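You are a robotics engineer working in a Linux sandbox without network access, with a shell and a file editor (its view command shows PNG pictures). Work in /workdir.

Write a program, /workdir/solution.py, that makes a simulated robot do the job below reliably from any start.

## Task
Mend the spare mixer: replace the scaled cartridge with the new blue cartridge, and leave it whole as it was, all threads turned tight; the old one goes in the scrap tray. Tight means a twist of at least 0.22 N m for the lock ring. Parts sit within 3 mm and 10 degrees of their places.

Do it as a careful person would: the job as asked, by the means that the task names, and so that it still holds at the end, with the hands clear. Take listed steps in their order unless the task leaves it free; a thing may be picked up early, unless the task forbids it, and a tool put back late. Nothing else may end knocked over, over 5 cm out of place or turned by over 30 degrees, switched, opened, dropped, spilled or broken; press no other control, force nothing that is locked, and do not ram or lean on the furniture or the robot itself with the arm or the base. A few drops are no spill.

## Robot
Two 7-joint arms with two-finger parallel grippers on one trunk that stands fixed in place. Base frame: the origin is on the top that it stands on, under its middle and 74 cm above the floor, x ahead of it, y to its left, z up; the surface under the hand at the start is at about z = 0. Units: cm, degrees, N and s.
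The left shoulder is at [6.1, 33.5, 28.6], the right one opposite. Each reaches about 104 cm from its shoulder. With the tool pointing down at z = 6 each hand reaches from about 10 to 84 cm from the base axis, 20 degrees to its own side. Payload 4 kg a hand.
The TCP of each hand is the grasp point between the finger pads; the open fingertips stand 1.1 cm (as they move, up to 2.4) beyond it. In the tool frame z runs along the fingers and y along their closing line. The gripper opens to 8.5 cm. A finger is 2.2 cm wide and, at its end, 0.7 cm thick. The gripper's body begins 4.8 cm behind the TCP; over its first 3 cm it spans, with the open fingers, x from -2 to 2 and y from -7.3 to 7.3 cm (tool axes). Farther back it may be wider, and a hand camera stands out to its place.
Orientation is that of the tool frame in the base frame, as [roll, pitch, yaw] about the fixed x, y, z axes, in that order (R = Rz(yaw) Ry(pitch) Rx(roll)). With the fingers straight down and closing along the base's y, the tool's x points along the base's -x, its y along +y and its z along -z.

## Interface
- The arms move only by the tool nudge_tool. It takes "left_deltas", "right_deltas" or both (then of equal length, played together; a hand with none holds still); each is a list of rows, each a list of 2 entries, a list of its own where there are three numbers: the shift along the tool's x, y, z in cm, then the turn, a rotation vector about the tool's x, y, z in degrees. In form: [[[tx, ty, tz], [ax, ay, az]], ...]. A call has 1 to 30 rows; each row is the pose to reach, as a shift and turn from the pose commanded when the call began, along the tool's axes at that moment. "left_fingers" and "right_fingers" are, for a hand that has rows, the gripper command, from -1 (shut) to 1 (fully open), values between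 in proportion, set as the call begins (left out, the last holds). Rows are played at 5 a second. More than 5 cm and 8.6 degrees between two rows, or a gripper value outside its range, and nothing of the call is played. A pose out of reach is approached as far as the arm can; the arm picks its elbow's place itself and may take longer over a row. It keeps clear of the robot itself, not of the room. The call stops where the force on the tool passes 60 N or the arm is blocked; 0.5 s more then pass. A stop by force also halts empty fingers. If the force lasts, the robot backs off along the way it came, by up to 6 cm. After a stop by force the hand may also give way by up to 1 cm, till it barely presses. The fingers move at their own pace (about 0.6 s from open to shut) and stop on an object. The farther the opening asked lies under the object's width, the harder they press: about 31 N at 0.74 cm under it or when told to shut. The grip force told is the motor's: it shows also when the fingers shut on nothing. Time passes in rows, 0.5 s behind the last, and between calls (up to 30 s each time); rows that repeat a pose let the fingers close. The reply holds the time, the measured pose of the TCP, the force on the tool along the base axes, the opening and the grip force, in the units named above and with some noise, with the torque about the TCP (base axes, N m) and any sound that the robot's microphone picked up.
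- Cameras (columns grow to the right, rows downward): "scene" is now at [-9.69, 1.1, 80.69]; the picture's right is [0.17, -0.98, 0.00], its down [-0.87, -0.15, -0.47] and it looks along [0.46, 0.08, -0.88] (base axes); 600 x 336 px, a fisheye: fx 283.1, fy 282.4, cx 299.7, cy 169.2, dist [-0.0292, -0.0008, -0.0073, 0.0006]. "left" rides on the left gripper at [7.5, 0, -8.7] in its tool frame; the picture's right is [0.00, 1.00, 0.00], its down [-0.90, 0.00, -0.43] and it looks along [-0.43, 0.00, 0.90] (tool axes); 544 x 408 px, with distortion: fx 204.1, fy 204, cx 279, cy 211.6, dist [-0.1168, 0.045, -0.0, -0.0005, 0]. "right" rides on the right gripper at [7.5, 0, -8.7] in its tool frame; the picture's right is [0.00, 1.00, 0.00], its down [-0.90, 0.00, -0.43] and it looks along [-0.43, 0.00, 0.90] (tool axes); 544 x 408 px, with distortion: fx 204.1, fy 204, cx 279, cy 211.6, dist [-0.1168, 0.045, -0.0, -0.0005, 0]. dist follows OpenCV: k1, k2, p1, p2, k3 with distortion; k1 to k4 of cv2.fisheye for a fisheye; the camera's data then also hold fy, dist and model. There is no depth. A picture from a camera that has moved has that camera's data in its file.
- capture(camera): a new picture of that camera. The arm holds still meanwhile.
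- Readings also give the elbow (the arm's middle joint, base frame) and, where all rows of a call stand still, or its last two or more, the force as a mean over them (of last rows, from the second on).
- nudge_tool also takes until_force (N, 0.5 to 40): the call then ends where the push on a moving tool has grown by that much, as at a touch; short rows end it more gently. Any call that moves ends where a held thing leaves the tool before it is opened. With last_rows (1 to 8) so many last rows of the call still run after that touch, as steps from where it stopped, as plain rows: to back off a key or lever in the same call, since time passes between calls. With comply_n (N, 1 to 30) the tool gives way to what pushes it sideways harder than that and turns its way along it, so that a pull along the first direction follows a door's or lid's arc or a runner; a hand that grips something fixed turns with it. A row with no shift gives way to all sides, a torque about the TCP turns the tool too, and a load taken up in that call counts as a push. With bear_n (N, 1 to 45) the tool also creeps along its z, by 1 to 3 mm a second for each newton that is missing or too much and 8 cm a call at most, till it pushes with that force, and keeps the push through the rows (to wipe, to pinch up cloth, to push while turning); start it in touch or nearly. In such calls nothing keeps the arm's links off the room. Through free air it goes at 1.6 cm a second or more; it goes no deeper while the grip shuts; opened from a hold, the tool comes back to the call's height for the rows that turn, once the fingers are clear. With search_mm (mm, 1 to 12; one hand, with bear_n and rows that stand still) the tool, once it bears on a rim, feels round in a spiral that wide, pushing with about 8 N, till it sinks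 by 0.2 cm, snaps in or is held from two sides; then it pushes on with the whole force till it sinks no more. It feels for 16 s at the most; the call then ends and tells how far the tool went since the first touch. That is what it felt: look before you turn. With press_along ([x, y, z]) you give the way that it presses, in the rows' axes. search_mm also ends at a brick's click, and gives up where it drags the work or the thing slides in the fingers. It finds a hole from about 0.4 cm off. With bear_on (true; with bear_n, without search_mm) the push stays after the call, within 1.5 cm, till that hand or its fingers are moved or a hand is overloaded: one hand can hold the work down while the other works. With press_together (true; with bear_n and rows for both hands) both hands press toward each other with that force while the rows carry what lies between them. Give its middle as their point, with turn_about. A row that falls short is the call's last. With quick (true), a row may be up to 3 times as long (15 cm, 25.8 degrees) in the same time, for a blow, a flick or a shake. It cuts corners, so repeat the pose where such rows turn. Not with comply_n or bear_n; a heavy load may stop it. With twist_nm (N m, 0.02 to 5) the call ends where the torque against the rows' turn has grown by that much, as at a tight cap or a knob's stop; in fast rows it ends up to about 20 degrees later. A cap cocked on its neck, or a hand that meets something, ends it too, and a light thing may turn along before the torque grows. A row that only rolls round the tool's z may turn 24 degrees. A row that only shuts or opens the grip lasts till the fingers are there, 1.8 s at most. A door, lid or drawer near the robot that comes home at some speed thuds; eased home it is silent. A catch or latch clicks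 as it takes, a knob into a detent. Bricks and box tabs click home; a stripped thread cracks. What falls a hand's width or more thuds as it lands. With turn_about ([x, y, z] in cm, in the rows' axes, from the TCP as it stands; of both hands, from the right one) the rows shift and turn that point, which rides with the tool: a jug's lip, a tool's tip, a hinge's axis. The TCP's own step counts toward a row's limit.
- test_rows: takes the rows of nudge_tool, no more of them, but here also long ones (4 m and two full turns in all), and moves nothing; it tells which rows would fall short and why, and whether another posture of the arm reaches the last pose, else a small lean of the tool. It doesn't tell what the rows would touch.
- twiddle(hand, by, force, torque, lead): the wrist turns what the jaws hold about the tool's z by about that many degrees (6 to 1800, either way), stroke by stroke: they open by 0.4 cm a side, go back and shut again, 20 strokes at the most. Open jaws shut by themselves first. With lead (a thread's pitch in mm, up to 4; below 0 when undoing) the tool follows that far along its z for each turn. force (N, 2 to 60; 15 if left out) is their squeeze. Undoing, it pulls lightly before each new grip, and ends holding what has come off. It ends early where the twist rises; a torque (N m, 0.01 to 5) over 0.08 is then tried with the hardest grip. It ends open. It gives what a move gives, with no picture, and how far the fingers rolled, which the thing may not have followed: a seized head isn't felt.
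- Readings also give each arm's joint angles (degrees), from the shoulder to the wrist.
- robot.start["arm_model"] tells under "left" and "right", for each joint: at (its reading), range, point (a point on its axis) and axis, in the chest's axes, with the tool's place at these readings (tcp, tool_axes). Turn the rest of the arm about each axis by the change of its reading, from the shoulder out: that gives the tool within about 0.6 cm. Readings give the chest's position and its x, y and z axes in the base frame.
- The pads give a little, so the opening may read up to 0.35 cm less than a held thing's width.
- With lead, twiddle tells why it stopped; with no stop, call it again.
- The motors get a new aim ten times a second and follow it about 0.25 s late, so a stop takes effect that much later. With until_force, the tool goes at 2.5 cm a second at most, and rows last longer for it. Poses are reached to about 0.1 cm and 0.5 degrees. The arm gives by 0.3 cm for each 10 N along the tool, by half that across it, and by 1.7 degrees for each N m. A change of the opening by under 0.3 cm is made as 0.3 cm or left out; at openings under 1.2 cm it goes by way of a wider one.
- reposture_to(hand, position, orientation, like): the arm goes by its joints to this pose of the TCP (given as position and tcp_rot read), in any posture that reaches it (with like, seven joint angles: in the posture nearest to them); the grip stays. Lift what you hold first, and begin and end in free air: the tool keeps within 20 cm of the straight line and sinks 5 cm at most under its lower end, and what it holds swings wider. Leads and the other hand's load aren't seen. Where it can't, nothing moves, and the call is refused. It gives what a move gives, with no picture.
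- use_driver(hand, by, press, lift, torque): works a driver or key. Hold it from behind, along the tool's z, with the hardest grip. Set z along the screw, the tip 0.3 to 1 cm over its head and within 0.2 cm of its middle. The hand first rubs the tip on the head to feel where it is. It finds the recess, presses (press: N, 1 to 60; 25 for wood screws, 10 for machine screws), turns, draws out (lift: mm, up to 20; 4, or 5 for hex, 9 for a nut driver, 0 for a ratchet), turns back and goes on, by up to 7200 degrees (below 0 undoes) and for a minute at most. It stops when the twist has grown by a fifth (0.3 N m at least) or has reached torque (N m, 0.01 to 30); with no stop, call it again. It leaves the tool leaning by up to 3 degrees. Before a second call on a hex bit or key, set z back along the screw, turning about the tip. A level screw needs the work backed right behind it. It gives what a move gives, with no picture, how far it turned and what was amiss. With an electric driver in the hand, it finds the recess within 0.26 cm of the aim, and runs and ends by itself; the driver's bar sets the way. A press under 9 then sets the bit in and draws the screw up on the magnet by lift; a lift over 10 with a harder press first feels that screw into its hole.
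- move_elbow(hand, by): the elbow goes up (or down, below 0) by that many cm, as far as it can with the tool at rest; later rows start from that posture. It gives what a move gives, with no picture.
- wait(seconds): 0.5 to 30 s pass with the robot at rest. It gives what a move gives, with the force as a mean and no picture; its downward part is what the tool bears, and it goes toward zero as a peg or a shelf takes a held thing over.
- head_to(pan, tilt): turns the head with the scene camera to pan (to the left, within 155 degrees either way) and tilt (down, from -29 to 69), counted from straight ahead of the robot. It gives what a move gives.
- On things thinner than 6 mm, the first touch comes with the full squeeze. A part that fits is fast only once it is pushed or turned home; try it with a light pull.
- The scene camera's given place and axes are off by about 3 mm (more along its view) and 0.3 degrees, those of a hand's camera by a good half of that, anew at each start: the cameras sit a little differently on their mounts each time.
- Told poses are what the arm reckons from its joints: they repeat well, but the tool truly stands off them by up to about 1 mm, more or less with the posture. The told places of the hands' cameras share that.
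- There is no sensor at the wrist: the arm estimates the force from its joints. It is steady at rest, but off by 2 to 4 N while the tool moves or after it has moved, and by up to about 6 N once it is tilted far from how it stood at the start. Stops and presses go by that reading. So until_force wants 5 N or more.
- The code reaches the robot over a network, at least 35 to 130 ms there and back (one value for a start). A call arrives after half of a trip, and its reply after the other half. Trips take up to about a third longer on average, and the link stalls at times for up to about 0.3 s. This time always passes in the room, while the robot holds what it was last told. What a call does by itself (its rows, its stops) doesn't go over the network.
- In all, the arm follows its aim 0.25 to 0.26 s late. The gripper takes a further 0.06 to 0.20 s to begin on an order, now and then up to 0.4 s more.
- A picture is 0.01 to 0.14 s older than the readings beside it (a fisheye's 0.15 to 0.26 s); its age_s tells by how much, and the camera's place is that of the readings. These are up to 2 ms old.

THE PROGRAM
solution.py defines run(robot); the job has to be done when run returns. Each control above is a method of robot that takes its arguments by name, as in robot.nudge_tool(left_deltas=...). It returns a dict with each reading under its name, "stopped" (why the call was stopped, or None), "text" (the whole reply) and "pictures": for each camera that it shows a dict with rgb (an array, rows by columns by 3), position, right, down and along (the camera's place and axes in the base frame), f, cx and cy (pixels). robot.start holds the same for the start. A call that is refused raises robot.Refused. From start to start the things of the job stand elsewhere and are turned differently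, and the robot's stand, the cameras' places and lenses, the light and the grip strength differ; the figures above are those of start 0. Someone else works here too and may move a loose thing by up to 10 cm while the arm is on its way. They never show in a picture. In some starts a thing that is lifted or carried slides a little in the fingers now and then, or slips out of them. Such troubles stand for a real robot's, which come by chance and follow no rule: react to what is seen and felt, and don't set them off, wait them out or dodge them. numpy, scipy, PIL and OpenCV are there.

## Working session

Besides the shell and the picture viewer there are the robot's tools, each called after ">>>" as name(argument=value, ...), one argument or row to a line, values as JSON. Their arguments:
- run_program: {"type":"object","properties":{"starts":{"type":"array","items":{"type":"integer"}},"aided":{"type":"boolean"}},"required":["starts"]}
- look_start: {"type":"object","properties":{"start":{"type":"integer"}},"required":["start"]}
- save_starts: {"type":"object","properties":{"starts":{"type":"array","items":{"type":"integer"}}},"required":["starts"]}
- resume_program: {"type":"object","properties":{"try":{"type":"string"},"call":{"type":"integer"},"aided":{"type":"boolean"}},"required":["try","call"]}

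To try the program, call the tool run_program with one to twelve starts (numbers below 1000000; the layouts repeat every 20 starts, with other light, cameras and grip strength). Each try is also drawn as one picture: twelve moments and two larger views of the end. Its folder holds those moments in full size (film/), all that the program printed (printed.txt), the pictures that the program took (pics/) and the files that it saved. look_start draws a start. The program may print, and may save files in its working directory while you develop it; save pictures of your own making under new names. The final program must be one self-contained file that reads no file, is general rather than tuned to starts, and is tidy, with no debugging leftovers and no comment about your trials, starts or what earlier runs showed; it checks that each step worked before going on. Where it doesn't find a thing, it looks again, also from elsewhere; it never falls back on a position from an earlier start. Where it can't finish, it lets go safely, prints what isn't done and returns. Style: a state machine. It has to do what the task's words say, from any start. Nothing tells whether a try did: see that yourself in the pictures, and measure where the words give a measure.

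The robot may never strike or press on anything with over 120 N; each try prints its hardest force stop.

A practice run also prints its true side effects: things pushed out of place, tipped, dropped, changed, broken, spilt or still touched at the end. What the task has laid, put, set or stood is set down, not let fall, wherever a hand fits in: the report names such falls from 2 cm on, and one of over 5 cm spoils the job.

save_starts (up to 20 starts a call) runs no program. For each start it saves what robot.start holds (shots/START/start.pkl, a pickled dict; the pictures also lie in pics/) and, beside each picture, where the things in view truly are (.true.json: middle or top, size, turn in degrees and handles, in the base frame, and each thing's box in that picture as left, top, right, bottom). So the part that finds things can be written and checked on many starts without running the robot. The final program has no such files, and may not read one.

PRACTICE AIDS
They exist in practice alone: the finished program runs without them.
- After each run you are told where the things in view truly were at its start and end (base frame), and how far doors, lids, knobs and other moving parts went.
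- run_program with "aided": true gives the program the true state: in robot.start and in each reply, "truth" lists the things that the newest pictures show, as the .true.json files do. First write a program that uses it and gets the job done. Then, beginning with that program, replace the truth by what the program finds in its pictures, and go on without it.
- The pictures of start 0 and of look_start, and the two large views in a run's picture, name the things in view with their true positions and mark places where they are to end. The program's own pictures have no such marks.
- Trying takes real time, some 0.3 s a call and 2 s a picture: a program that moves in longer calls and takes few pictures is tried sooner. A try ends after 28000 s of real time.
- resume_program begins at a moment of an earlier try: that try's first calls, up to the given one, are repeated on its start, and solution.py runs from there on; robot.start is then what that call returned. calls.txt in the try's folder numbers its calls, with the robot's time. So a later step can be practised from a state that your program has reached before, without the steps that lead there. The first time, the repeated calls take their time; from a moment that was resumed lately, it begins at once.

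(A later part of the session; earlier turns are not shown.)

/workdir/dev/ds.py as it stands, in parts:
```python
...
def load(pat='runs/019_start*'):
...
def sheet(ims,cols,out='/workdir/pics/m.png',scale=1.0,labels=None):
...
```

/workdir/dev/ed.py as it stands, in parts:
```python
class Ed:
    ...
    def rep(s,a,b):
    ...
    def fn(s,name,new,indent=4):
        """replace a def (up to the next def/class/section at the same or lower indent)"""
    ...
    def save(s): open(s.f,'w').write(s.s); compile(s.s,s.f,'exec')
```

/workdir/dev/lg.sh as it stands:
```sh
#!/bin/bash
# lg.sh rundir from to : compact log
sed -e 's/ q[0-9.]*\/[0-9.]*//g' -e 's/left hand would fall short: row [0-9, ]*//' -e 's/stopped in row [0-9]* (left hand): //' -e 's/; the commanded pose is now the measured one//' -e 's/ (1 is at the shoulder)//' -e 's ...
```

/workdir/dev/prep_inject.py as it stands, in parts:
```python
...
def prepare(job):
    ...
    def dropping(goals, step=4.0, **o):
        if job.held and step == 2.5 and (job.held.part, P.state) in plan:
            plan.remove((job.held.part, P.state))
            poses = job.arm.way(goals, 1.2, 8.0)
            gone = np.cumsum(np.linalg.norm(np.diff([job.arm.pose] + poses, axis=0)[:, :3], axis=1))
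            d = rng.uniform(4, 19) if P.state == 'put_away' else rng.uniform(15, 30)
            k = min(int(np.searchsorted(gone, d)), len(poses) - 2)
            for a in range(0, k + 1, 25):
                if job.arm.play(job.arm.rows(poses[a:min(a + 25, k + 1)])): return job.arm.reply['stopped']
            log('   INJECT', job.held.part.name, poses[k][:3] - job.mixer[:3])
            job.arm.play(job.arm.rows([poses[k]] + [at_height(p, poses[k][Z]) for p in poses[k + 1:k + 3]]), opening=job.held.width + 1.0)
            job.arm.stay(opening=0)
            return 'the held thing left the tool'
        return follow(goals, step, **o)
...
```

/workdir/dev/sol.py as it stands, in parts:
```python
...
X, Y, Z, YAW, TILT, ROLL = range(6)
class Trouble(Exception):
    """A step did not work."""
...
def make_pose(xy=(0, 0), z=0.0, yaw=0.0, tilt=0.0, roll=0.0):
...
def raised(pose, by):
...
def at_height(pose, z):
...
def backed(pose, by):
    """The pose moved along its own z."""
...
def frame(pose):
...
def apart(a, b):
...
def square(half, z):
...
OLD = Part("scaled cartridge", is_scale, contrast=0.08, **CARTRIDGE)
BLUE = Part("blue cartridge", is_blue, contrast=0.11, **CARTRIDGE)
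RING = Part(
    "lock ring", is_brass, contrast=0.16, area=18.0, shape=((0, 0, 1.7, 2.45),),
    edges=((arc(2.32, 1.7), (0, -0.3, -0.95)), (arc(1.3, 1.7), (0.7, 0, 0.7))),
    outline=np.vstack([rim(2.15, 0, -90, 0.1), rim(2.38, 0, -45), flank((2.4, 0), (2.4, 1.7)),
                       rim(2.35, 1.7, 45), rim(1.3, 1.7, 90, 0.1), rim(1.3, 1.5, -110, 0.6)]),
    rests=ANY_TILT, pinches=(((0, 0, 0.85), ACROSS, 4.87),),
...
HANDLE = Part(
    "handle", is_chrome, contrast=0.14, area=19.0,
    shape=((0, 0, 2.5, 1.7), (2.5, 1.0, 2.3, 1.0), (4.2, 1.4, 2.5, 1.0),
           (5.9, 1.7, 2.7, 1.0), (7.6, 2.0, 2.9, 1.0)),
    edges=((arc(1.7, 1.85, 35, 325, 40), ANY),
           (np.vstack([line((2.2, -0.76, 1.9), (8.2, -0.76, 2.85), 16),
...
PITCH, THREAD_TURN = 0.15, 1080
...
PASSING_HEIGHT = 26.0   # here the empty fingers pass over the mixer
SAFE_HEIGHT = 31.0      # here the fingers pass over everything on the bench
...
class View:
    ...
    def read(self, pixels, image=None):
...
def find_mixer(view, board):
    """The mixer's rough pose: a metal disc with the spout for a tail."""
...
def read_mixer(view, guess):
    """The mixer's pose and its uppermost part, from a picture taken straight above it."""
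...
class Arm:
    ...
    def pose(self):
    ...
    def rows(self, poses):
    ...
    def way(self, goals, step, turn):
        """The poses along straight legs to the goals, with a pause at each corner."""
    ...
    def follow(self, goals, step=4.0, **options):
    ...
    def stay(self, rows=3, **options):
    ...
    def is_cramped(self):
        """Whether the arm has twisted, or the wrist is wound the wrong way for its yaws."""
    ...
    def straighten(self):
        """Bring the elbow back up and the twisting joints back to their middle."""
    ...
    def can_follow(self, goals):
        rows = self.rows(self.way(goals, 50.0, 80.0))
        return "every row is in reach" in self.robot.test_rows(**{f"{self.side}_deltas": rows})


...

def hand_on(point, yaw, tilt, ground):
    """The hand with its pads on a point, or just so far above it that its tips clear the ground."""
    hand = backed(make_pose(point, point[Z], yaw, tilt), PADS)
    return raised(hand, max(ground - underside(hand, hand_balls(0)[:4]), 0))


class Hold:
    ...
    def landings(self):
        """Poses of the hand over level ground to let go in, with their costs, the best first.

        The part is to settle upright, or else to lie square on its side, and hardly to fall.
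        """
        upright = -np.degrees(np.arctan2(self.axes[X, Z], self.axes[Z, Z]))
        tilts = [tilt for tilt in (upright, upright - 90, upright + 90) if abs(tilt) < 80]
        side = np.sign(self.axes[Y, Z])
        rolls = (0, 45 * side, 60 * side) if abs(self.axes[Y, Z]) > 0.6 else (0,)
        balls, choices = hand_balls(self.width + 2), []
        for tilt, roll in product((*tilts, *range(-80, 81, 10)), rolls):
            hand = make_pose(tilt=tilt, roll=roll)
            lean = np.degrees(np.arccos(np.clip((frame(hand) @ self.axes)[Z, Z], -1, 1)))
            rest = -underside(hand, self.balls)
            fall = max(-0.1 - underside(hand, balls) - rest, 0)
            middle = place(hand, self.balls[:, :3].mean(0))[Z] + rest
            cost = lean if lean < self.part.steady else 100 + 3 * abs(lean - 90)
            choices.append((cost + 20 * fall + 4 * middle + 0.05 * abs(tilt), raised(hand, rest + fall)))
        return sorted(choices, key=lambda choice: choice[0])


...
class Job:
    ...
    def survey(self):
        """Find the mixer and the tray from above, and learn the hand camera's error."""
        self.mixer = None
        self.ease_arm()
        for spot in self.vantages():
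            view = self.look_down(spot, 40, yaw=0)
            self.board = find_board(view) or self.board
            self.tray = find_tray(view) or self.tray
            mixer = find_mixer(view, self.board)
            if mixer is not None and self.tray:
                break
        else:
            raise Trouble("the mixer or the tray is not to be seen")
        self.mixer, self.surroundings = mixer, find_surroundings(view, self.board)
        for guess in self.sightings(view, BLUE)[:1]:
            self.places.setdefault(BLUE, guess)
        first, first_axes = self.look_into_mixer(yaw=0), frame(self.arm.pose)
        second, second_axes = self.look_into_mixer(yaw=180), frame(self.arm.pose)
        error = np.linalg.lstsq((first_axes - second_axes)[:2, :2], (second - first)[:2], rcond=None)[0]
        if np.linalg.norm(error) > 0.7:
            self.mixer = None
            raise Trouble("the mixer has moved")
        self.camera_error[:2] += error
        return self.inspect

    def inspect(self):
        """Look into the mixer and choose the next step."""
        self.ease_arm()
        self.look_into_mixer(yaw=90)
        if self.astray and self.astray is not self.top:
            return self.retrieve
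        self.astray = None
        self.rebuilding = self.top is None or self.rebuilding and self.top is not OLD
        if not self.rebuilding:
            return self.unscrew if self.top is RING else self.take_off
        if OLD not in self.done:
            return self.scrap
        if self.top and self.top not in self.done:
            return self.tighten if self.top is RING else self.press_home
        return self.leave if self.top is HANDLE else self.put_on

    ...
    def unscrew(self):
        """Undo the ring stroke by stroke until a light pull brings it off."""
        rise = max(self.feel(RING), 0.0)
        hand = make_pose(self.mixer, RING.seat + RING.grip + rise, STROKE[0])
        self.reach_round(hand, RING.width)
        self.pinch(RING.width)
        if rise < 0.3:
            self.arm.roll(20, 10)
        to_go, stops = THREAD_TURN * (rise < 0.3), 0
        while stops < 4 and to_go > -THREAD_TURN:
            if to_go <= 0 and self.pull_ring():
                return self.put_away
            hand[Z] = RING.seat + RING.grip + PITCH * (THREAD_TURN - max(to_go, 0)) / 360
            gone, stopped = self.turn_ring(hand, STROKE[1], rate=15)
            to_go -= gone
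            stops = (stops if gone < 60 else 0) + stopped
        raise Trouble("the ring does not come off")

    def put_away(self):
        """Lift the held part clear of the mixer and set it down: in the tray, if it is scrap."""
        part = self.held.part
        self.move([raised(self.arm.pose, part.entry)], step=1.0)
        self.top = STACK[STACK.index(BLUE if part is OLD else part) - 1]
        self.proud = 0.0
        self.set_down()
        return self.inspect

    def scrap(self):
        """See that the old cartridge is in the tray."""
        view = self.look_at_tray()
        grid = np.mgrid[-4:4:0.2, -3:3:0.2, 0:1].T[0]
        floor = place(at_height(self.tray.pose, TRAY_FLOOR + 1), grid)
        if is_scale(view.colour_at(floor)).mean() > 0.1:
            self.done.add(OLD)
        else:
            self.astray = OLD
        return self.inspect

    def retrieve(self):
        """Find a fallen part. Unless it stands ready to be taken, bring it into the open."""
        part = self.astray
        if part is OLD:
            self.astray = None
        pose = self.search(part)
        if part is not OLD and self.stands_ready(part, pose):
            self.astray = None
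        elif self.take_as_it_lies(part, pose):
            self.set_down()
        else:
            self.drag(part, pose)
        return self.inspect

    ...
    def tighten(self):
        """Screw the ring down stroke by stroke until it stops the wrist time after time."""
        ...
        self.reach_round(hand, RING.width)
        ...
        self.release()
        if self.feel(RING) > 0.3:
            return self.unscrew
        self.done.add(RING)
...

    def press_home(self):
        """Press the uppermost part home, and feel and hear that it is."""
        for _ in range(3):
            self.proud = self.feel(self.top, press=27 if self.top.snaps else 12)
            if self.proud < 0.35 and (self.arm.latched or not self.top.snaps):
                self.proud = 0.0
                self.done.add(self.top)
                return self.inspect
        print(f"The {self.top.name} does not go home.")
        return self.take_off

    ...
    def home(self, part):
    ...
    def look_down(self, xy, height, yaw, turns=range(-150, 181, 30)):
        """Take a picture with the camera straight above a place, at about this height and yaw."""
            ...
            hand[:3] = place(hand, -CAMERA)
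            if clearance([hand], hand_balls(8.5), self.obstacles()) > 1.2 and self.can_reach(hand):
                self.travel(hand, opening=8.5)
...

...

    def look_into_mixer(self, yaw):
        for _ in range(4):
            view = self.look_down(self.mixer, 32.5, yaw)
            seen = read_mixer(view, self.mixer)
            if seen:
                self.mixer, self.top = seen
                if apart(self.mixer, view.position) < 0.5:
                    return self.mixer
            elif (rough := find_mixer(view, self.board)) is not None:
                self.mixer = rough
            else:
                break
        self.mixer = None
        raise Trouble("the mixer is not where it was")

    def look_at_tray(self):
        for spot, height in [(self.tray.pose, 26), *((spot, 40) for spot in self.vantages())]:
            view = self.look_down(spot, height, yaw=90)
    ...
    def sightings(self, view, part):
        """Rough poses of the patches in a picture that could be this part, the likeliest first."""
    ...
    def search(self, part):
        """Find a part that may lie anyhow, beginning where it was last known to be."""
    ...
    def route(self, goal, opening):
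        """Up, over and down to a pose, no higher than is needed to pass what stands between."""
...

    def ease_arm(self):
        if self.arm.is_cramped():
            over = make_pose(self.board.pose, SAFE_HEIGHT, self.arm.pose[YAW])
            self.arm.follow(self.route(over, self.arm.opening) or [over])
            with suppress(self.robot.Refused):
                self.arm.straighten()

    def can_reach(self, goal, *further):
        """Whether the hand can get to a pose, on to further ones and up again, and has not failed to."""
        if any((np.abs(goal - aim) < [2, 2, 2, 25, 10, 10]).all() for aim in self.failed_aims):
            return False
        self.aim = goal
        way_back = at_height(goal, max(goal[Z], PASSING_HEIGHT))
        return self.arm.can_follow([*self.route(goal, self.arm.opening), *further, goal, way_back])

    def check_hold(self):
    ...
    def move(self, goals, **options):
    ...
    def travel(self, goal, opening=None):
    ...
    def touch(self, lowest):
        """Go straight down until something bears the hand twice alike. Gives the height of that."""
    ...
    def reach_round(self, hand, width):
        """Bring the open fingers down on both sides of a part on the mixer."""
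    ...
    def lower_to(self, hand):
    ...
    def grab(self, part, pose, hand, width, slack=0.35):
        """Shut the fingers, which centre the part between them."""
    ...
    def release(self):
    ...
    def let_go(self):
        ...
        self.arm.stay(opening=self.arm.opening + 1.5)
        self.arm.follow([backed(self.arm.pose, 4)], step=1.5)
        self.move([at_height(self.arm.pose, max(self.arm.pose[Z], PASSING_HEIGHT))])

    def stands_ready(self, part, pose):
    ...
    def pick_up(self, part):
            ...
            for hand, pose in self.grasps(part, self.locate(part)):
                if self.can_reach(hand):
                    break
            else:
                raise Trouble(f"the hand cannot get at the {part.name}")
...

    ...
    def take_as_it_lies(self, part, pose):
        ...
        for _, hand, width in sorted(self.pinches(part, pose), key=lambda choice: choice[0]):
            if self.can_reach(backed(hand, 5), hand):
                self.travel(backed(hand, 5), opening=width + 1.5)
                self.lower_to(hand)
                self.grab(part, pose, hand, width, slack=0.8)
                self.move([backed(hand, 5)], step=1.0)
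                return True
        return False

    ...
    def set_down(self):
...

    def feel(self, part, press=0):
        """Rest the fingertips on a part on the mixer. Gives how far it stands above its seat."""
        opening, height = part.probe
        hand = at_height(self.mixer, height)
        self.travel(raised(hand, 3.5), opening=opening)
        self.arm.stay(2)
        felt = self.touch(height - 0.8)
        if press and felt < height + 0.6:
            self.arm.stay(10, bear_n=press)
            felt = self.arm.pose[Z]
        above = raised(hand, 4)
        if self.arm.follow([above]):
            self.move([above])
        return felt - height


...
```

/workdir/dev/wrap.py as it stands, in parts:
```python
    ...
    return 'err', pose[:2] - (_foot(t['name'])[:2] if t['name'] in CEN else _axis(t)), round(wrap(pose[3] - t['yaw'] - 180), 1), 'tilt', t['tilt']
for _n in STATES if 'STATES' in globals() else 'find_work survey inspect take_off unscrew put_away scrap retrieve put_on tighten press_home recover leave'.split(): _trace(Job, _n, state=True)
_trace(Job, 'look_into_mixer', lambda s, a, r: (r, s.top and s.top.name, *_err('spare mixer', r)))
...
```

>>> resume_program(
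  try="040_start15",
  call=73,
  aided=true,
)

```text
start 15: the program ran to its end; ended at 150 s after 26 calls; force stops 0; side effects: none; picture: runs/041_start15/film.png
truly, at the start (base frame, cm): blue cartridge middle [35.5, 35.0, 4.4], turned 178.0 degrees; dome cover middle [35.1, 8.5, 15.3], turned -90.0 degrees; mixer handle middle [35.1, 11.9, 18.5], turned -90.0 degrees; mixer scrap top [39.6, -9.5, 1.4], turned -90.0 degrees; spare mixer middle [35.1, 13.4, 8.1], turned -90.0 degrees; scrap tray middle [39.6, -9.5, 2.3], turned -90.0 degrees; mixer parts board middle [33.6, 11.0, 0.5], turned -90.0 degrees; mixer leaflet middle [62.2, -22.9, 13.3], turned -93.0 degrees; tidy tray middle [56.6, -4.0, 78.2], turned -90.0 degrees; tidy parts board middle [59.1, -4.0, 78.7], turned -90.0 degrees
truly, at the end (base frame, cm): blue cartridge middle [35.5, 35.0, 4.4], turned 178.0 degrees; lock ring middle [35.1, 8.5, 14.9], turned -90.0 degrees; dome cover middle [35.1, 8.5, 15.3], turned -90.0 degrees; mixer handle middle [26.4, -4.4, 2.3], turned 106.0 degrees; scaled cartridge middle [35.1, 8.4, 15.2], turned -90.0 degrees; mixer scrap top [39.6, -9.5, 1.4], turned -90.0 degrees; spare mixer middle [35.1, 13.4, 8.1], turned -90.0 degrees; mixer parts board middle [33.6, 11.0, 0.5], turned -90.0 degrees; mixer leaflet middle [62.2, -22.9, 13.3], turned -93.0 degrees; scrap tray middle [39.6, -9.5, 2.3], turned -90.0 degrees
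inspect: the hand falls short
inspect: the hand falls short
Not done: scaled cartridge, blue cartridge, lock ring, dome cover, handle not in place.
```

```bash
cd /workdir; dev/lg.sh 041_start15 1 40 420
```

```text
INSPECT call 0 t 118.3 dome cover
 unreachable (row 3: the arm would meet the robot's body; short by 8.2 cm and 47.0 degrees; another posture of 
    (+1)
play 3 [ 19.97 -1.88 5. 209.3 67.4 -0.3 ] -> [ 19.97 -1.87 10.97 209.3 67.3 -0.3 ] [100.2, 58.2, -3.4, 94.3, 45.1, 88.4, -161.5] ["left joints allow a turn about the tool's z of: [350.0, 0.0]"]
play 21 [ 19.97 -1.87 10.97 209.3 67.3 -0.3 ] -> [ 21.86 0.99 23.86 194.4 56.2 -0.1 ] [97.2, 28.7, -8.0, 112.9, 50.6, 81.6, -148.1] ["left hand out of reach, approached as far as the arm can: row 8 (row 8: the arm would meet the robot's body; short by 0.6 cm and 3.0 degrees)", "left joints allow a turn about the tool's z of: [340.0, -30.0]"]
 ## inspect: the hand falls short
RECOVER call 5 t 122.0 dome cover
play 5 [ 21.86 0.99 23.86 194.4 56.2 -0.1 ] -> [ 21.86 0.96 23.84 194.4 56.2 -0.1 ] [97.2, 28.7, -8.0, 112.8, 50.5, 81.6, -148.1] ["left joints allow a turn about the tool's z of: [340.0, -30.0]"]
play 3 [ 21.86 0.96 23.84 194.4 56.2 -0.1 ] -> [ 21.86 0.96 23.84 194.4 56.2 -0.1 ] [97.2, 28.7, -8.0, 112.8, 50.5, 81.6, -148.1] ["left joints allow a turn about the tool's z of: [340.0, -30.0]"]
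play 4 [ 21.86 0.96 23.84 194.4 56.2 -0.1 ] -> [ 21.65 0.87 23.93 194.5 56.2 -0.1 ] [97.4, 28.8, -8.1, 112.5, 50.3, 82.0, -148.0] ["left hand out of reach, approached as far as the arm can: row 1 (row 1: the arm would meet the robot's body; short by 1.1 cm and 0.0 degrees)", "left joints allow a turn about the tool's z of: [0.0, -30.0]"]
play 2 [ 21.65 0.87 23.93 194.5 56.2 -0.1 ] -> [ 21.65 0.88 26.03 194.5 56.2 -0.1 ] [97.2, 26.4, -8.2, 111.2, 49.7, 84.2, -145.1] ["left joints allow a turn about the tool's z of: [340.0, -30.0]"]
INSPECT call 9 t 126.6 dome cover
play 18 [ 21.65 0.88 26.03 194.5 56.2 -0.1 ] -> [ 21.87 1.12 26.01 192.5 55.2 -0.6 ] [96.6, 25.1, -8.7, 112.6, 50.2, 82.7, -144.0] ["left hand out of reach, approached as far as the arm can: row 1 (row 1: the arm would meet the robot's body; short by 1.1 cm and 6.0 degrees)", "left joints allow a turn about the tool's z of: [230.0, -30.0]"]
 ## inspect: the hand falls short
RECOVER call 11 t 127.5 dome cover
play 5 [ 21.87 1.12 26.01 192.5 55.2 -0.6 ] -> [ 21.86 1.11 26.03 192.6 55.2 -0.6 ] [96.6, 25.1, -8.6, 112.6, 50.2, 82.8, -144.0] ["left joints allow a turn about the tool's z of: [230.0, -30.0]"]
play 3 [ 21.86 1.11 26.03 192.6 55.2 -0.6 ] -> [ 21.86 1.12 26.03 192.6 55.2 -0.6 ] [96.6, 25.1, -8.6, 112.6, 50.2, 82.8, -144.0] ["left joints allow a turn about the tool's z of: [230.0, -30.0]"]
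play 4 [ 21.86 1.12 26.03 192.6 55.2 -0.6 ] -> [ 21.77 1.09 26.02 192.6 55.2 -0.5 ] [96.7, 25.1, -8.7, 112.5, 50.1, 82.9, -144.1] ["left hand out of reach, approached as far as the arm can: row 1 (row 1: the arm would meet the robot's body; short by 1.2 cm and 0.0 degrees)", "left joints allow a turn about the tool's z of: [200.0, -10.0]"]
play 2 [ 21.77 1.09 26.02 192.6 55.2 -0.5 ] -> [ 21.78 1.09 26.01 192.6 55.2 -0.6 ] [96.7, 25.1, -8.7, 112.5, 50.1, 82.9, -144.1] ["left joints allow a turn about the tool's z of: [200.0, -10.0]"]
INSPECT call 15 t 132.1 dome cover
play 12 [ 21.78 1.09 26.01 192.6 55.2 -0.6 ] -> [ 33.88 10.92 31.09 192.6 0. 0.2 ] [42.5, 6.9, 5.1, 98.4, -0.8, 74.5, -49.9] ["left joints allow a turn about the tool's z of: [230.0, -130.0]"]
 straighten [42.5, 6.9, 5.1, 98.4, -0.8, 74.5, -49.9] -> [31.7, 7.5, -7.5, 98.0, 1.1, 74.7, 20.6] 5.2 []
play 12 [ 33.88 10.94 31.05 120. -0.1 0. ] -> [38.82 14.97 23.86 60.2 0.2 0.1 ] [19.8, 13.8, -10.7, 104.3, 2.7, 62.2, 88.3] ["left joints allow a turn about the tool's z of: [150.0, -280.0]"]
 look_into_mixer [35.16 8.69 0. 89.69 0. 0. ] dome cover err [0.06 0.16] -0.3 tilt 0
LEAVE call 21 t 143.5 dome cover
play 5 [38.82 14.97 23.86 60.2 0.2 0.1 ] -> [38.81 14.97 23.85 60.3 0.2 0. ] [19.8, 13.8, -10.7, 104.4, 2.6, 62.1, 88.3] ["left joints allow a turn about the tool's z of: [150.0, -280.0]"]
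play 3 [38.81 14.97 23.85 60.3 0.2 0. ] -> [38.81 14.97 23.85 60.3 0.2 0. ] [19.8, 13.8, -10.7, 104.4, 2.6, 62.1, 88.3] ["left joints allow a turn about the tool's z of: [150.0, -280.0]"]
play 4 [38.81 14.97 23.85 60.3 0.2 0. ] -> [38.79 14.97 27.86 60.3 0.2 0. ] [19.4, 11.5, -10.9, 99.4, 2.1, 69.3, 88.8] ["left joints allow a turn about the tool's z of: [90.0, -270.0]"]
play 2 [38.79 14.97 27.86 60.3 0.2 0. ] -> [38.79 14.97 27.83 60.3 0.2 0. ] [19.4, 11.5, -10.9, 99.4, 2.1, 69.3, 88.8] ["left joints allow a turn about the tool's z of: [90.0, -270.0]"]
play 3 [38.79 14.97 27.83 60.3 0.2 0. ] -> [38.8 14.96 34.02 60.3 0.2 -0.1 ] [19.1, 9.2, -11.2, 90.5, 1.6, 80.4, 89.3] ["left joints allow a turn about the tool's z of: [90.0, -270.0]"]
 ## Not done: scaled cartridge, blue cartridge, lock ring, dome cover, handle not in place.
END 26 150.0 [('blue cartridge', [35.5, 35.0, 4.4], 178.0, 0), ('dome cover', [35.1, 8.5, 15.3], -90.0, 0), ('mixer handle', [26.4, -4.4, 2.3], 106.0, 90), ('spare mixer', [35.1, 13.4, 8.1], -90.0, 0), ('scrap tray', [39.6, -9.5, 2.3], -90.0, 0), ('lock ring', [35.1, 8.5, 14.9], -90.0, 0), ('scaled cartridge', [35.1, 8.4, 15.2], -90.0, 0)]
```

```bash
cd /workdir; dev/lg.sh 040_start1 1 2000 200 | grep -A22 -E "INJECT dome" | head -40; dev/lg.sh 040_start9 1 2000 200 | grep -A10 -E "INJECT dome" | head -24; cat dev/ds.py
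```

```text
 INJECT dome cover [-0.55 -1.12 23.82]
 !! INHAND 123.7 dome cover [-2.56 -1.17 5.59] tilt 26 [34.8, -2.2, 17.1] op 6.51
 ## put_away: the dome cover has slipped
RECOVER call 82 t 125.5 lock ring
INSPECT call 86 t 131.2 lock ring
 ## inspect: the mixer is not where it was
RECOVER call 98 t 138.8 lock ring
SURVEY call 102 t 144.3 lock ring
 ## survey: the mixer is not where it was
RECOVER call 117 t 155.6 lock ring
SURVEY call 121 t 161.1 lock ring
 ## survey: the mixer is not where it was
RECOVER call 136 t 171.1 lock ring
SURVEY call 140 t 176.7 lock ring
 ## survey: the mixer is not where it was
RECOVER call 161 t 191.3 lock ring
SURVEY call 165 t 196.8 lock ring
 ## survey: the mixer is not where it was
RECOVER call 172 t 209.2 lock ring
SURVEY call 176 t 214.7 lock ring
 ## survey: the mixer is not where it was
LEAVE call 192 t 233.3 lock ring
 ## Not done: scaled cartridge, blue cartridge, lock ring, dome cover, handle not in place.
 INJECT dome cover [-0.53 -0.95 23.79]
 !! INHAND 102.7 dome cover [-2.39 -1.34 5.41] tilt 23 [29.8, -7.0, 17.2] op 6.53
 ## put_away: the dome cover has slipped
RECOVER call 74 t 104.5 lock ring
INSPECT call 78 t 110.0 lock ring
 ## inspect: the mixer is not where it was
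RECOVER call 90 t 117.1 lock ring
SURVEY call 94 t 122.6 lock ring
 ## survey: the mixer is not where it was
RECOVER call 109 t 133.9 lock ring
SURVEY call 113 t 139.4 lock ring
import pickle, glob, numpy as np, cv2
def load(pat='runs/019_start*'):
    out=[]
    for d in sorted(glob.glob('/workdir/'+pat)):
        try: D=pickle.load(open(d+'/data.pkl','rb'))
        except Exception as e: continue
        for i,x in enumerate(D): x['run']=d.split('/')[-1]; x['i']=i; out.append(x)
    return out
def sheet(ims,cols,out='/workdir/pics/m.png',scale=1.0,labels=None):
    ims=[cv2.resize(np.ascontiguousarray(i),None,fx=scale,fy=scale,interpolation=cv2.INTER_CUBIC if scale>=1 else cv2.INTER_AREA) for i in ims]
    ims=[np.dstack([i]*3) if i.ndim==2 else i for i in ims]
    h=max(i.shape[0] for i in ims);w=max(i.shape[1] for i in ims);rows=(len(ims)+cols-1)//cols
    S=np.zeros((h*rows,w*cols,3),np.uint8)
    for k,i in enumerate(ims):
        i=i.copy()
        if labels: cv2.putText(i,str(labels[k]),(2,12),0,0.42,(0,0,0),3); cv2.putText(i,str(labels[k]),(2,12),0,0.42,(255,255,255),1)
        S[k//cols*h:k//cols*h+i.shape[0],k%cols*w:k%cols*w+i.shape[1]]=i
    cv2.imwrite(out,S[...,::-1])
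```

```bash
cd /workdir/dev; export OMP_NUM_THREADS=1 OPENBLAS_NUM_THREADS=1; python3 - <<'E'
from ds import *
ims=[];lab=[]
for r,c in (('040_start1',86),('040_start9',78)):
    D=[x for x in load('runs/'+r) if x['call']>=c][:6]
    for x in D[:1]+D[4:6]:
        ims.append(x['pic']['rgb'][20:260,150:410]); lab.append((r,x['call']))
sheet(ims,3,scale=1.7,labels=lab)
E
grep -h "left the tool" ../runs/0[123]*/log.txt | wc -l; for d in ../runs/0[123]*; do if ! grep -q INJECT $d/log.txt 2>/dev/null; then grep -h -A3 "left the tool" $d/log.txt 2>/dev/null | grep INHAND | head -3 | sed "s#^#$(basename $d)#" | cut -c1-140; fi; done | head -60
```

```text
43
027_start26   !! INHAND 156.7 lock ring [ 4.6   1.49 19.11] tilt 40 [23.2, -11.9, 3.2] op 0.0
027_start38   !! INHAND 27.7 mixer handle [-7.33 -7.66 17.17] tilt 16 [34.0, 1.1, 6.0] op 0.0
028_start25   !! INHAND 186.2 scaled cartridge [-7.92 -5.7  19.01] tilt 90 [44.7, -14.0, 2.8] op 0.0
030_start11   !! INHAND 457.6 blue cartridge [-2.34 -0.21 12.02] tilt 0 [29.3, 16.1, 4.4] op 0.0
030_start8   !! INHAND 41.7 mixer handle [ 0.52 12.71 21.77] tilt 176 [10.8, 5.3, 1.3] op 0.0
030_start9   !! INHAND 32.2 mixer handle [ 1.08 -1.7  18.57] tilt 90 [21.8, -13.8, 2.3] op 0.0
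033_start41   !! INHAND 33.8 mixer handle [-10.39 -19.19  19.15] tilt 46 [51.9, 11.2, 2.4] op 0.0
034_start41   !! INHAND 32.7 mixer handle [ 1.82  6.59 16.06] tilt 75 [26.9, -1.5, 5.4] op 0.0
```

View /workdir/pics/m.png

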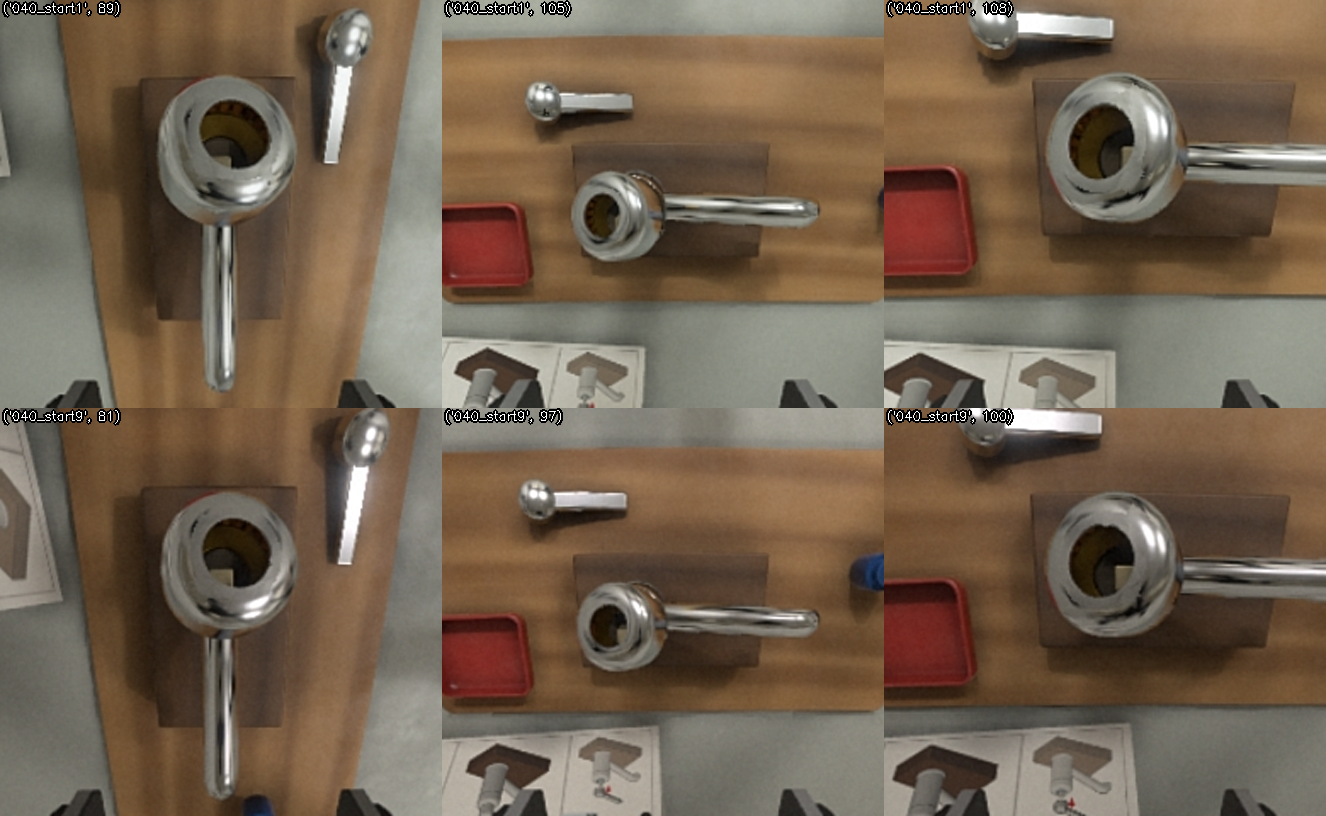

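```bash
cd /workdir; dev/lg.sh 040_start7 1 2000 200 | grep -A24 -E "INJECT scaled" | grep -v -E "^ (roll|still|look_into)" | head -34; dev/lg.sh 040_start14 1 2000 200 | grep -A24 -E "INJECT scaled" | grep -v -E "^ (roll|still|look_into)"| head -24
```

```text
 INJECT scaled cartridge [ 2. -7.91 25.63]
 heard 390.9 thud
 !! INHAND 390.9 scaled cartridge [-1.62 -5.54 19.1 ] tilt 90 [43.2, -15.1, 2.7] op 1.89
 ## put_away: the scaled cartridge has slipped
RECOVER call 240 t 392.8 None
INSPECT call 244 t 398.3 None
RETRIEVE call 247 t 400.9 None
 unreachable (row 6: joint 4 at its end; short by 0.6 cm and 6.0 degrees; no clear postur
    (+3)
 fallen scaled cartridge [ 39.84 -15.01 2.55 283.36 79.19 -77.18] 0.248 4.4
 search scaled cartridge [ 39.84 -15.01 2.55 283.36 79.19 -77.18] TRUE [[43.2, -15.1, 2.7], -88.0, 90]
 grab scaled cartridge [ 42.04 -14.99 4.05 180.4 0.2 0. ] [ 2.19 0.02 -1.45] 3.74
 !! INHAND 462.6 scaled cartridge [ 0.03 -0.07 -0.04] tilt 20 [24.9, 9.9, 7.1] op 3.74
 touch 4.13 lowest 0.08 true-believed [ 1.49 0.78 -0.12 120.92 3.08] off axis 
 !! MOVED 469.5 scaled cartridge [24.9, 9.8, 4.7] -10.0 -> [24.2, 8.2, 4.4] -7.0 0
 release [ 21.92 4.68 5.66 239.2 70. -1. ]
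INSPECT call 286 t 470.8 None
SCRAP call 290 t 479.1 None
INSPECT call 293 t 481.9 None
RETRIEVE call 296 t 484.6 None
 unreachable (row 4: joint 4 at its end; short by 2.3 cm and 10.0 degrees; another posture of the
 fallen scaled cartridge [ 24.21 8.13 0.89 240.69 -0.18 0.96] 0.221 4.0
 INJECT scaled cartridge [ 1.37 -5.59 25.64]
 heard 474.6 thud
 !! INHAND 474.6 scaled cartridge [ 0.97 -5.99 18.95] tilt 90 [37.9, -15.4, 2.8] op 1.88
 ## put_away: the scaled cartridge has slipped
RECOVER call 351 t 476.0 None
INSPECT call 355 t 481.4 None
RETRIEVE call 358 t 483.6 None
 unreachable (row 8: joint 4 at its end; short by 5.8 cm and 0.0 degrees; no clear posture reaches the 
    (+1)
 fallen scaled cartridge [ 34.92 -13.89 2.87 53.94 86.58 77.02] 0.246 4.3
 search scaled cartridge [ 34.92 -13.89 2.87 53.94 86.58 77.02] TRUE [[37.9, -15.4, 2.8], -112.0, 90]
 !! MOVED 539.4 scaled cartridge [37.9, -15.4, 2.8] -112.0 -> [38.1, -15.2, 2.8] -108.0 90
 grab scaled cartridge [ 36.99 -14.78 4.34 156.7 0.6 0.3 ] [ 2.21 0.01 -1.42] 3.85
 !! STOP 392 553.4 [18.5, -6.36, 14.12] the held thing left the tool
 heard 553.4 thud
 !! INHAND 553.4 scaled cartridge [-9.61 -0.49 3.88] tilt 0 [20.2, -4.7, 4.4] op 0.0
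 ## retrieve: the scaled cartridge has slipped
RECOVER call 392 t 553.4 None
INSPECT call 396 t 559.2 None
 ## inspect: the hand falls short
RECOVER call 398 t 560.9 None
INSPECT call 402 t 565.4 None
 straighten [49.2, 18.7, -13.1, 83.8, 4.2, 78.3, -62.6] -> [56.7, 17.9, -2.8, 84.4, 1.0, 77.8, 0.2] 4.9 []
```

```bash
cd /workdir; dev/lg.sh 040_start7 1 2000 200 | grep -A16 -E "fallen scaled cartridge \[ 24.21" | grep -v -E "^ (roll|still|look_into)" | head -34; dev/lg.sh 040_start14 1 2000 200 | grep -A24 -E "INSPECT call 402" | grep -v -E "^ (roll|still|look_into)"| head -24
```

```text
 fallen scaled cartridge [ 24.21 8.13 0.89 240.69 -0.18 0.96] 0.221 4.0
 search scaled cartridge [ 24.21 8.13 0.89 240.69 -0.18 0.96] TRUE [[24.2, 8.2, 4.4], -7.0, 0]
 grab scaled cartridge [ 24.22 8.18 4.46 -44.1 0.1 -0.2 ] [ 0.07 0. -3.54] 3.46
 !! STOP 328 534.5 [24.17, 8.2, 9.53] the held thing left the tool
 ## retrieve: the scaled cartridge has slipped
RECOVER call 328 t 534.5 None
 !! INHAND 536.2 scaled cartridge [0.05 0.48 0.08] tilt 1 [24.2, 8.2, 4.4] op 0.91
 !! INHAND 545.4 scaled cartridge [-0.22 -0.05 -0.76] tilt 0 [39.8, -24.9, 4.8] op 0.88
 ## recover: the hand falls short
RECOVER call 332 t 545.4 None
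 !! INHAND 553.1 scaled cartridge [ 0.21 -0. -0.52] tilt 0 [40.1, -24.7, 4.8] op 0.91
 ## recover: the hand falls short
RECOVER call 335 t 553.1 None
 !! STOP 338 557.5 [39.9, -25.03, 8.66] the arm was blocked
 ## recover: the arm was blocked
RECOVER call 338 t 557.5 None
 ## recover: the hand falls short
INSPECT call 402 t 565.4 None
 straighten [49.2, 18.7, -13.1, 83.8, 4.2, 78.3, -62.6] -> [56.7, 17.9, -2.8, 84.4, 1.0, 77.8, 0.2] 4.9 []
RETRIEVE call 408 t 576.2 None
 fallen scaled cartridge [ 20.11 -4.54 1.03 225.17 -0.21 -0.1 ] 0.202 4.5
 search scaled cartridge [ 20.11 -4.54 1.03 225.17 -0.21 -0.1 ] TRUE [[20.2, -4.7, 4.4], -58.0, 0]
 grab scaled cartridge [20.11 -4.49 4.64 14.9 -0.2 -0. ] [ 0.03 -0. -3.6 ] 3.75
 !! STOP 441 626.8 [22.62, -8.06, 11.58] the held thing left the tool
 !! INHAND 626.8 scaled cartridge [2.44 5.13 8.54] tilt 90 [18.0, -4.7, 2.9] op 0.0
 ## retrieve: the scaled cartridge has slipped
RECOVER call 441 t 626.8 None
INSPECT call 445 t 632.5 None
 straighten [23.8, 26.3, -54.1, 83.3, 21.2, 81.3, 73.5] -> [56.3, 18.0, -3.3, 84.4, 1.0, 77.8, 0.6] 6.5 []
RETRIEVE call 451 t 644.0 None
 fallen scaled cartridge [ 21.36 -5.42 2.96 270.89 81.92 100.85] 0.205 4.4
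 search scaled cartridge [ 21.36 -5.42 2.96 270.89 81.92 100.85] TRUE [[18.0, -4.7, 2.9], 80.0, 90]
 grab scaled cartridge [ 18.86 -4.92 4.26 -9.4 -15.2 -0. ] [ 2.13 -0.01 -1.92] 3.48
 unreachable (row 5: the arm would meet the robot's body; short by 0.5 cm and 83.0 degrees; another postu
    (+1)
 !! INHAND 707.4 scaled cartridge [-0.01 -0.01 -0.12] tilt 15 [34.8, -24.6, 11.6] op 3.48
 touch 4.61 lowest 0.7 true-believed [ 0.12 -0.81 -0.02 38.63 -1.13] off axis 
 !! MOVED 714.8 scaled cartridge [34.9, -24.6, 5.1] -163.0 -> [33.7, -23.6, 4.8] -166.0 0
 release [ 30.14 -21.71 6.86 150.1 60.2 0. ]
INSPECT call 491 t 716.0 None
```

```bash
cd /workdir/dev; cat > e18.py <<'E'
from ed import Ed
e=Ed('sol.py')
e.fn('way','''    def way(self, goals, step, turn, pause=1):
        """The poses along straight legs to the goals, with a pause at each corner."""
        poses, here = [], self.pose
        for goal in goals:
            leg = np.abs(goal - here)
            steps = max(np.linalg.norm(leg[:3]) / step, (leg[3:] @ (1, 2, 2) + 1) / turn)
            poses += [*np.linspace(here, goal, int(steps) + 2)[1:], *[goal] * pause]
            here = goal
        return poses
''')
e.rep("rows = self.rows(self.way(goals, 50.0, 80.0))","rows = self.rows(self.way(goals, 50.0, 60.0, pause=0))")
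e.rep('''def hand_on(point, yaw, tilt, ground):''','''def upright_over(hand):
    return make_pose(hand, max(hand[Z], PASSING_HEIGHT), hand[YAW])


def hand_on(point, yaw, tilt, ground):''')
e.fn('ease_arm','''    def ease_arm(self):
        """Bring the hand upright, and the arm into an easy posture."""
        if frame(self.arm.pose)[Z, Z] < 0.98:
            self.arm.follow([upright_over(self.arm.pose)])
        if self.arm.is_cramped():
            over = make_pose(self.board.pose, SAFE_HEIGHT, self.arm.pose[YAW])
            self.arm.follow(self.route(over, self.arm.opening) or [over])
            if self.arm.pose[Z] > PASSING_HEIGHT - 1:
                with suppress(self.robot.Refused):
                    self.arm.straighten()
''')
e.fn('can_reach','''    def can_reach(self, goal, *further):
        """Whether the hand can get to a pose, on to further ones and out, and has not failed to."""
        if any((np.abs(goal - aim) < [2, 2, 2, 25, 10, 10]).all() for aim in self.failed_aims):
            return False
        self.aim = goal
        way_out = upright_over([goal, *further][-1])
        return self.arm.can_follow([*self.route(goal, self.arm.opening), *further, way_out])
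''')
e.rep('''        self.arm.follow([backed(self.arm.pose, 4)], step=1.5)
        self.move([at_height(self.arm.pose, max(self.arm.pose[Z], PASSING_HEIGHT))])
''','''        if self.arm.pose[Z] < PASSING_HEIGHT - 1:
            self.arm.follow([backed(self.arm.pose, 4)], step=1.5)
        self.arm.follow([upright_over(self.arm.pose)])
''')
e.rep('''            if self.can_reach(backed(hand, 5), hand):
                self.travel(backed(hand, 5), opening=width + 1.5)
                self.lower_to(hand)
                self.grab(part, pose, hand, width, slack=0.8)
                self.move([backed(hand, 5)], step=1.0)
''','''            before = backed(hand, 5)
            if self.can_reach(before, hand, before, at_height(before, PASSING_HEIGHT)):
                self.travel(before, opening=width + 1.5)
                self.lower_to(hand)
                self.grab(part, pose, hand, width, slack=0.8)
                self.move([before], step=1.0)
''')
e.rep('''                if self.can_reach(hand):
                    self.travel(raised(hand, 2.5))
''','''                if self.can_reach(hand, backed(hand, 4.5)):
                    self.travel(raised(hand, 5))
''')
e.rep('''            cost = lean if lean < self.part.steady else 100 + 3 * abs(lean - 90)
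''','''            cost = lean if lean < self.part.steady else 3 * abs(lean - 90) + 100 * (self.part is not OLD)
''')
# askew on the mixer
e.rep('''        for guess in self.sightings(view, BLUE)[:1]:
            self.places.setdefault(BLUE, guess)
        first,''','''        for guess in self.sightings(view, BLUE)[:1]:
            self.places.setdefault(BLUE, guess)
        if self.astray:
            return self.inspect
        first,''')
e.rep('''        self.look_into_mixer(yaw=90)
        if self.astray and self.astray is not self.top:
            return self.retrieve
        self.astray = None
        self.rebuilding''','''        if self.look_into_mixer(yaw=90) is None:
            return self.square_up
        if self.astray and self.astray is not self.top:
            return self.retrieve
        self.astray = None
        self.rebuilding''')
e.rep('''    def retrieve(self):''','''    def square_up(self):
        """Pinch a part that has fallen askew onto the mixer until it sits square."""
        part = self.astray
        for turn in (0,) if part is HANDLE else (0, 90):
            height = part.seat + part.grip + part.entry / 2
            self.reach_round(make_pose(self.mixer, height, self.mixer[YAW] + turn), 6.5)
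            self.arm.stay(opening=0)
            self.release()
        if self.look_into_mixer(yaw=90) is None:
            raise Trouble(f"the {part.name} sits askew on the mixer")
        return self.inspect

    def retrieve(self):''')
e.fn('look_into_mixer','''    def look_into_mixer(self, yaw):
        """Read the mixer from straight above. Gives its pose, or None if a stray part hides it."""
        for _ in range(4):
            view = self.look_down(self.mixer, 32.5, yaw)
            if seen := read_mixer(view, self.mixer):
                self.mixer, self.top = seen
                if apart(self.mixer, view.position) < 0.5:
                    return self.mixer
            elif (rough := find_mixer(view, self.board)) is None:
                break
            elif self.astray and apart(rough, self.mixer) < 2:
                return None
            else:
                self.mixer = rough
        self.mixer = None
        raise Trouble("the mixer is not where it was")
''')
e.save()
E
python3 e18.py; grep -n "proud" sol.py
```

```text
831:        self.proud = 0.0                # how far that stands above its seat
924:        pose = raised(self.home(self.top), self.proud)
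953:        self.proud = 0.0
1039:            self.proud = self.feel(self.top, press=27 if self.top.snaps else 12)
1040:            if self.proud < 0.35 and (self.arm.latched or not self.top.snaps):
1041:                self.proud = 0.0
```

```bash
cd /workdir/dev; cat > e19.py <<'E'
from ed import Ed
e=Ed('sol.py')
e.rep("        self.proud = 0.0                # how far that stands above its seat\n","")
e.rep("        pose = raised(self.home(self.top), self.proud)\n","        pose = raised(self.home(self.top), self.feel(self.top))\n")
e.rep("        self.proud = 0.0\n        self.set_down()","        self.set_down()")
e.fn('press_home','''    def press_home(self):
        """Press the uppermost part home, and feel and hear that it is."""
        for _ in range(3):
            proud = self.feel(self.top, press=27 if self.top.snaps else 12)
            if not proud and (self.arm.latched or not self.top.snaps):
                self.done.add(self.top)
                return self.inspect
        print(f"The {self.top.name} does not go home.")
        return self.take_off
''')
e.rep('''        rise = max(self.feel(RING), 0.0)
''','''        rise = self.feel(RING)
''')
e.rep("        if rise < 0.3:\n","        if not rise:\n")
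e.rep("THREAD_TURN * (rise < 0.3), 0","0 if rise else THREAD_TURN, 0")
e.rep("        if self.feel(RING) > 0.3:\n","        if self.feel(RING):\n")
e.fn('feel','''    def feel(self, part, press=0):
        """Rest the fingertips on a part on the mixer. Gives how far it stands proud, if it does."""
        opening, height = part.probe
        above = at_height(self.mixer, height + part.entry + 1)
        self.travel(above, opening=opening)
        self.arm.stay(2)
        felt = self.touch(height - 0.8)
        if press and felt < height + 0.6:
            self.arm.stay(10, bear_n=press)
            felt = self.arm.pose[Z]
        if self.arm.follow([above]):
            self.move([above])
        return felt - height if felt > height + part.play else 0.0
''')
e.rep('''        if self.astray and self.astray is not self.top:
            return self.retrieve
''','''        if self.astray not in (None, OLD, self.top):
            return self.retrieve
''')
e.rep('''            self.done.add(OLD)
        else:
            self.astray = OLD
        return self.inspect
''','''            self.done.add(OLD)
            return self.inspect
        self.astray = OLD
        return self.retrieve
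''')
e.rep('''        if part is OLD:
            self.astray = None
        pose = self.search(part)''','''        pose = self.search(part)''')
e.save()
E
grep -h "feel " ../runs/0{27,28,30,32,40}*/log.txt | awk '{k=$2" "$3; v=$NF; print k, v}' | sed 's/handle [-0-9.]* /handle x /' | sort | awk '{k=$1; n[k]++; a[k]=a[k]" "$NF} END{for(k in n) print k,n[k],a[k]}' | cut -c1-900
```

```text
lock 41  -0.02 -0.03 -0.03 -0.05 -0.06 0.0 0.0 0.0 0.0 0.01 0.01 0.01 0.01 0.02 0.02 0.02 0.02 0.02 0.03 0.03 0.03 0.03 0.03 0.03 0.04 0.04 0.04 0.04 0.04 0.05 0.05 0.05 0.05 0.05 0.05 0.05 0.06 0.06 0.06 0.06 0.11
dome 13  -0.02 -0.02 -0.03 -0.03 -0.04 -0.05 -0.06 -0.09 0.0 0.01 0.02 0.03 0.03
handle 11  -0.01 -0.03 -0.03 -0.04 -0.08 0.0 0.0 0.01 0.01 0.02 0.02
blue 14  -0.03 0.05 0.05 0.05 0.06 0.07 0.08 0.08 0.09 0.09 0.09 0.1 0.11 0.17grep: ../runs/032*/log.txt: No such file or directory
```

```bash
cd /workdir/dev; sed -i 's/return felt - height if felt > height + part.play else 0.0/return felt - height if felt > height + 0.3 else 0.0/' sol.py; sed -i 's/d = rng.uniform(4, 19) if/d = rng.uniform(*globals().get("DROP", (4, 19))) if/; s/poses = job.arm.way(goals, 1.2, 8.0)/poses = job.arm.way(goals, globals().get("FINE", 1.2), 8.0)/' prep_inject.py; sed -i "s/scrap retrieve put_on/scrap square_up retrieve put_on/" wrap.py; (cat sol.py wrap.py prep_inject.py; echo "DROP=(2,6.5); FINE=0.6") > ../solution.py; python3 -c "compile(open('../solution.py').read(),'s','exec')"
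```

```text
(no output)
```

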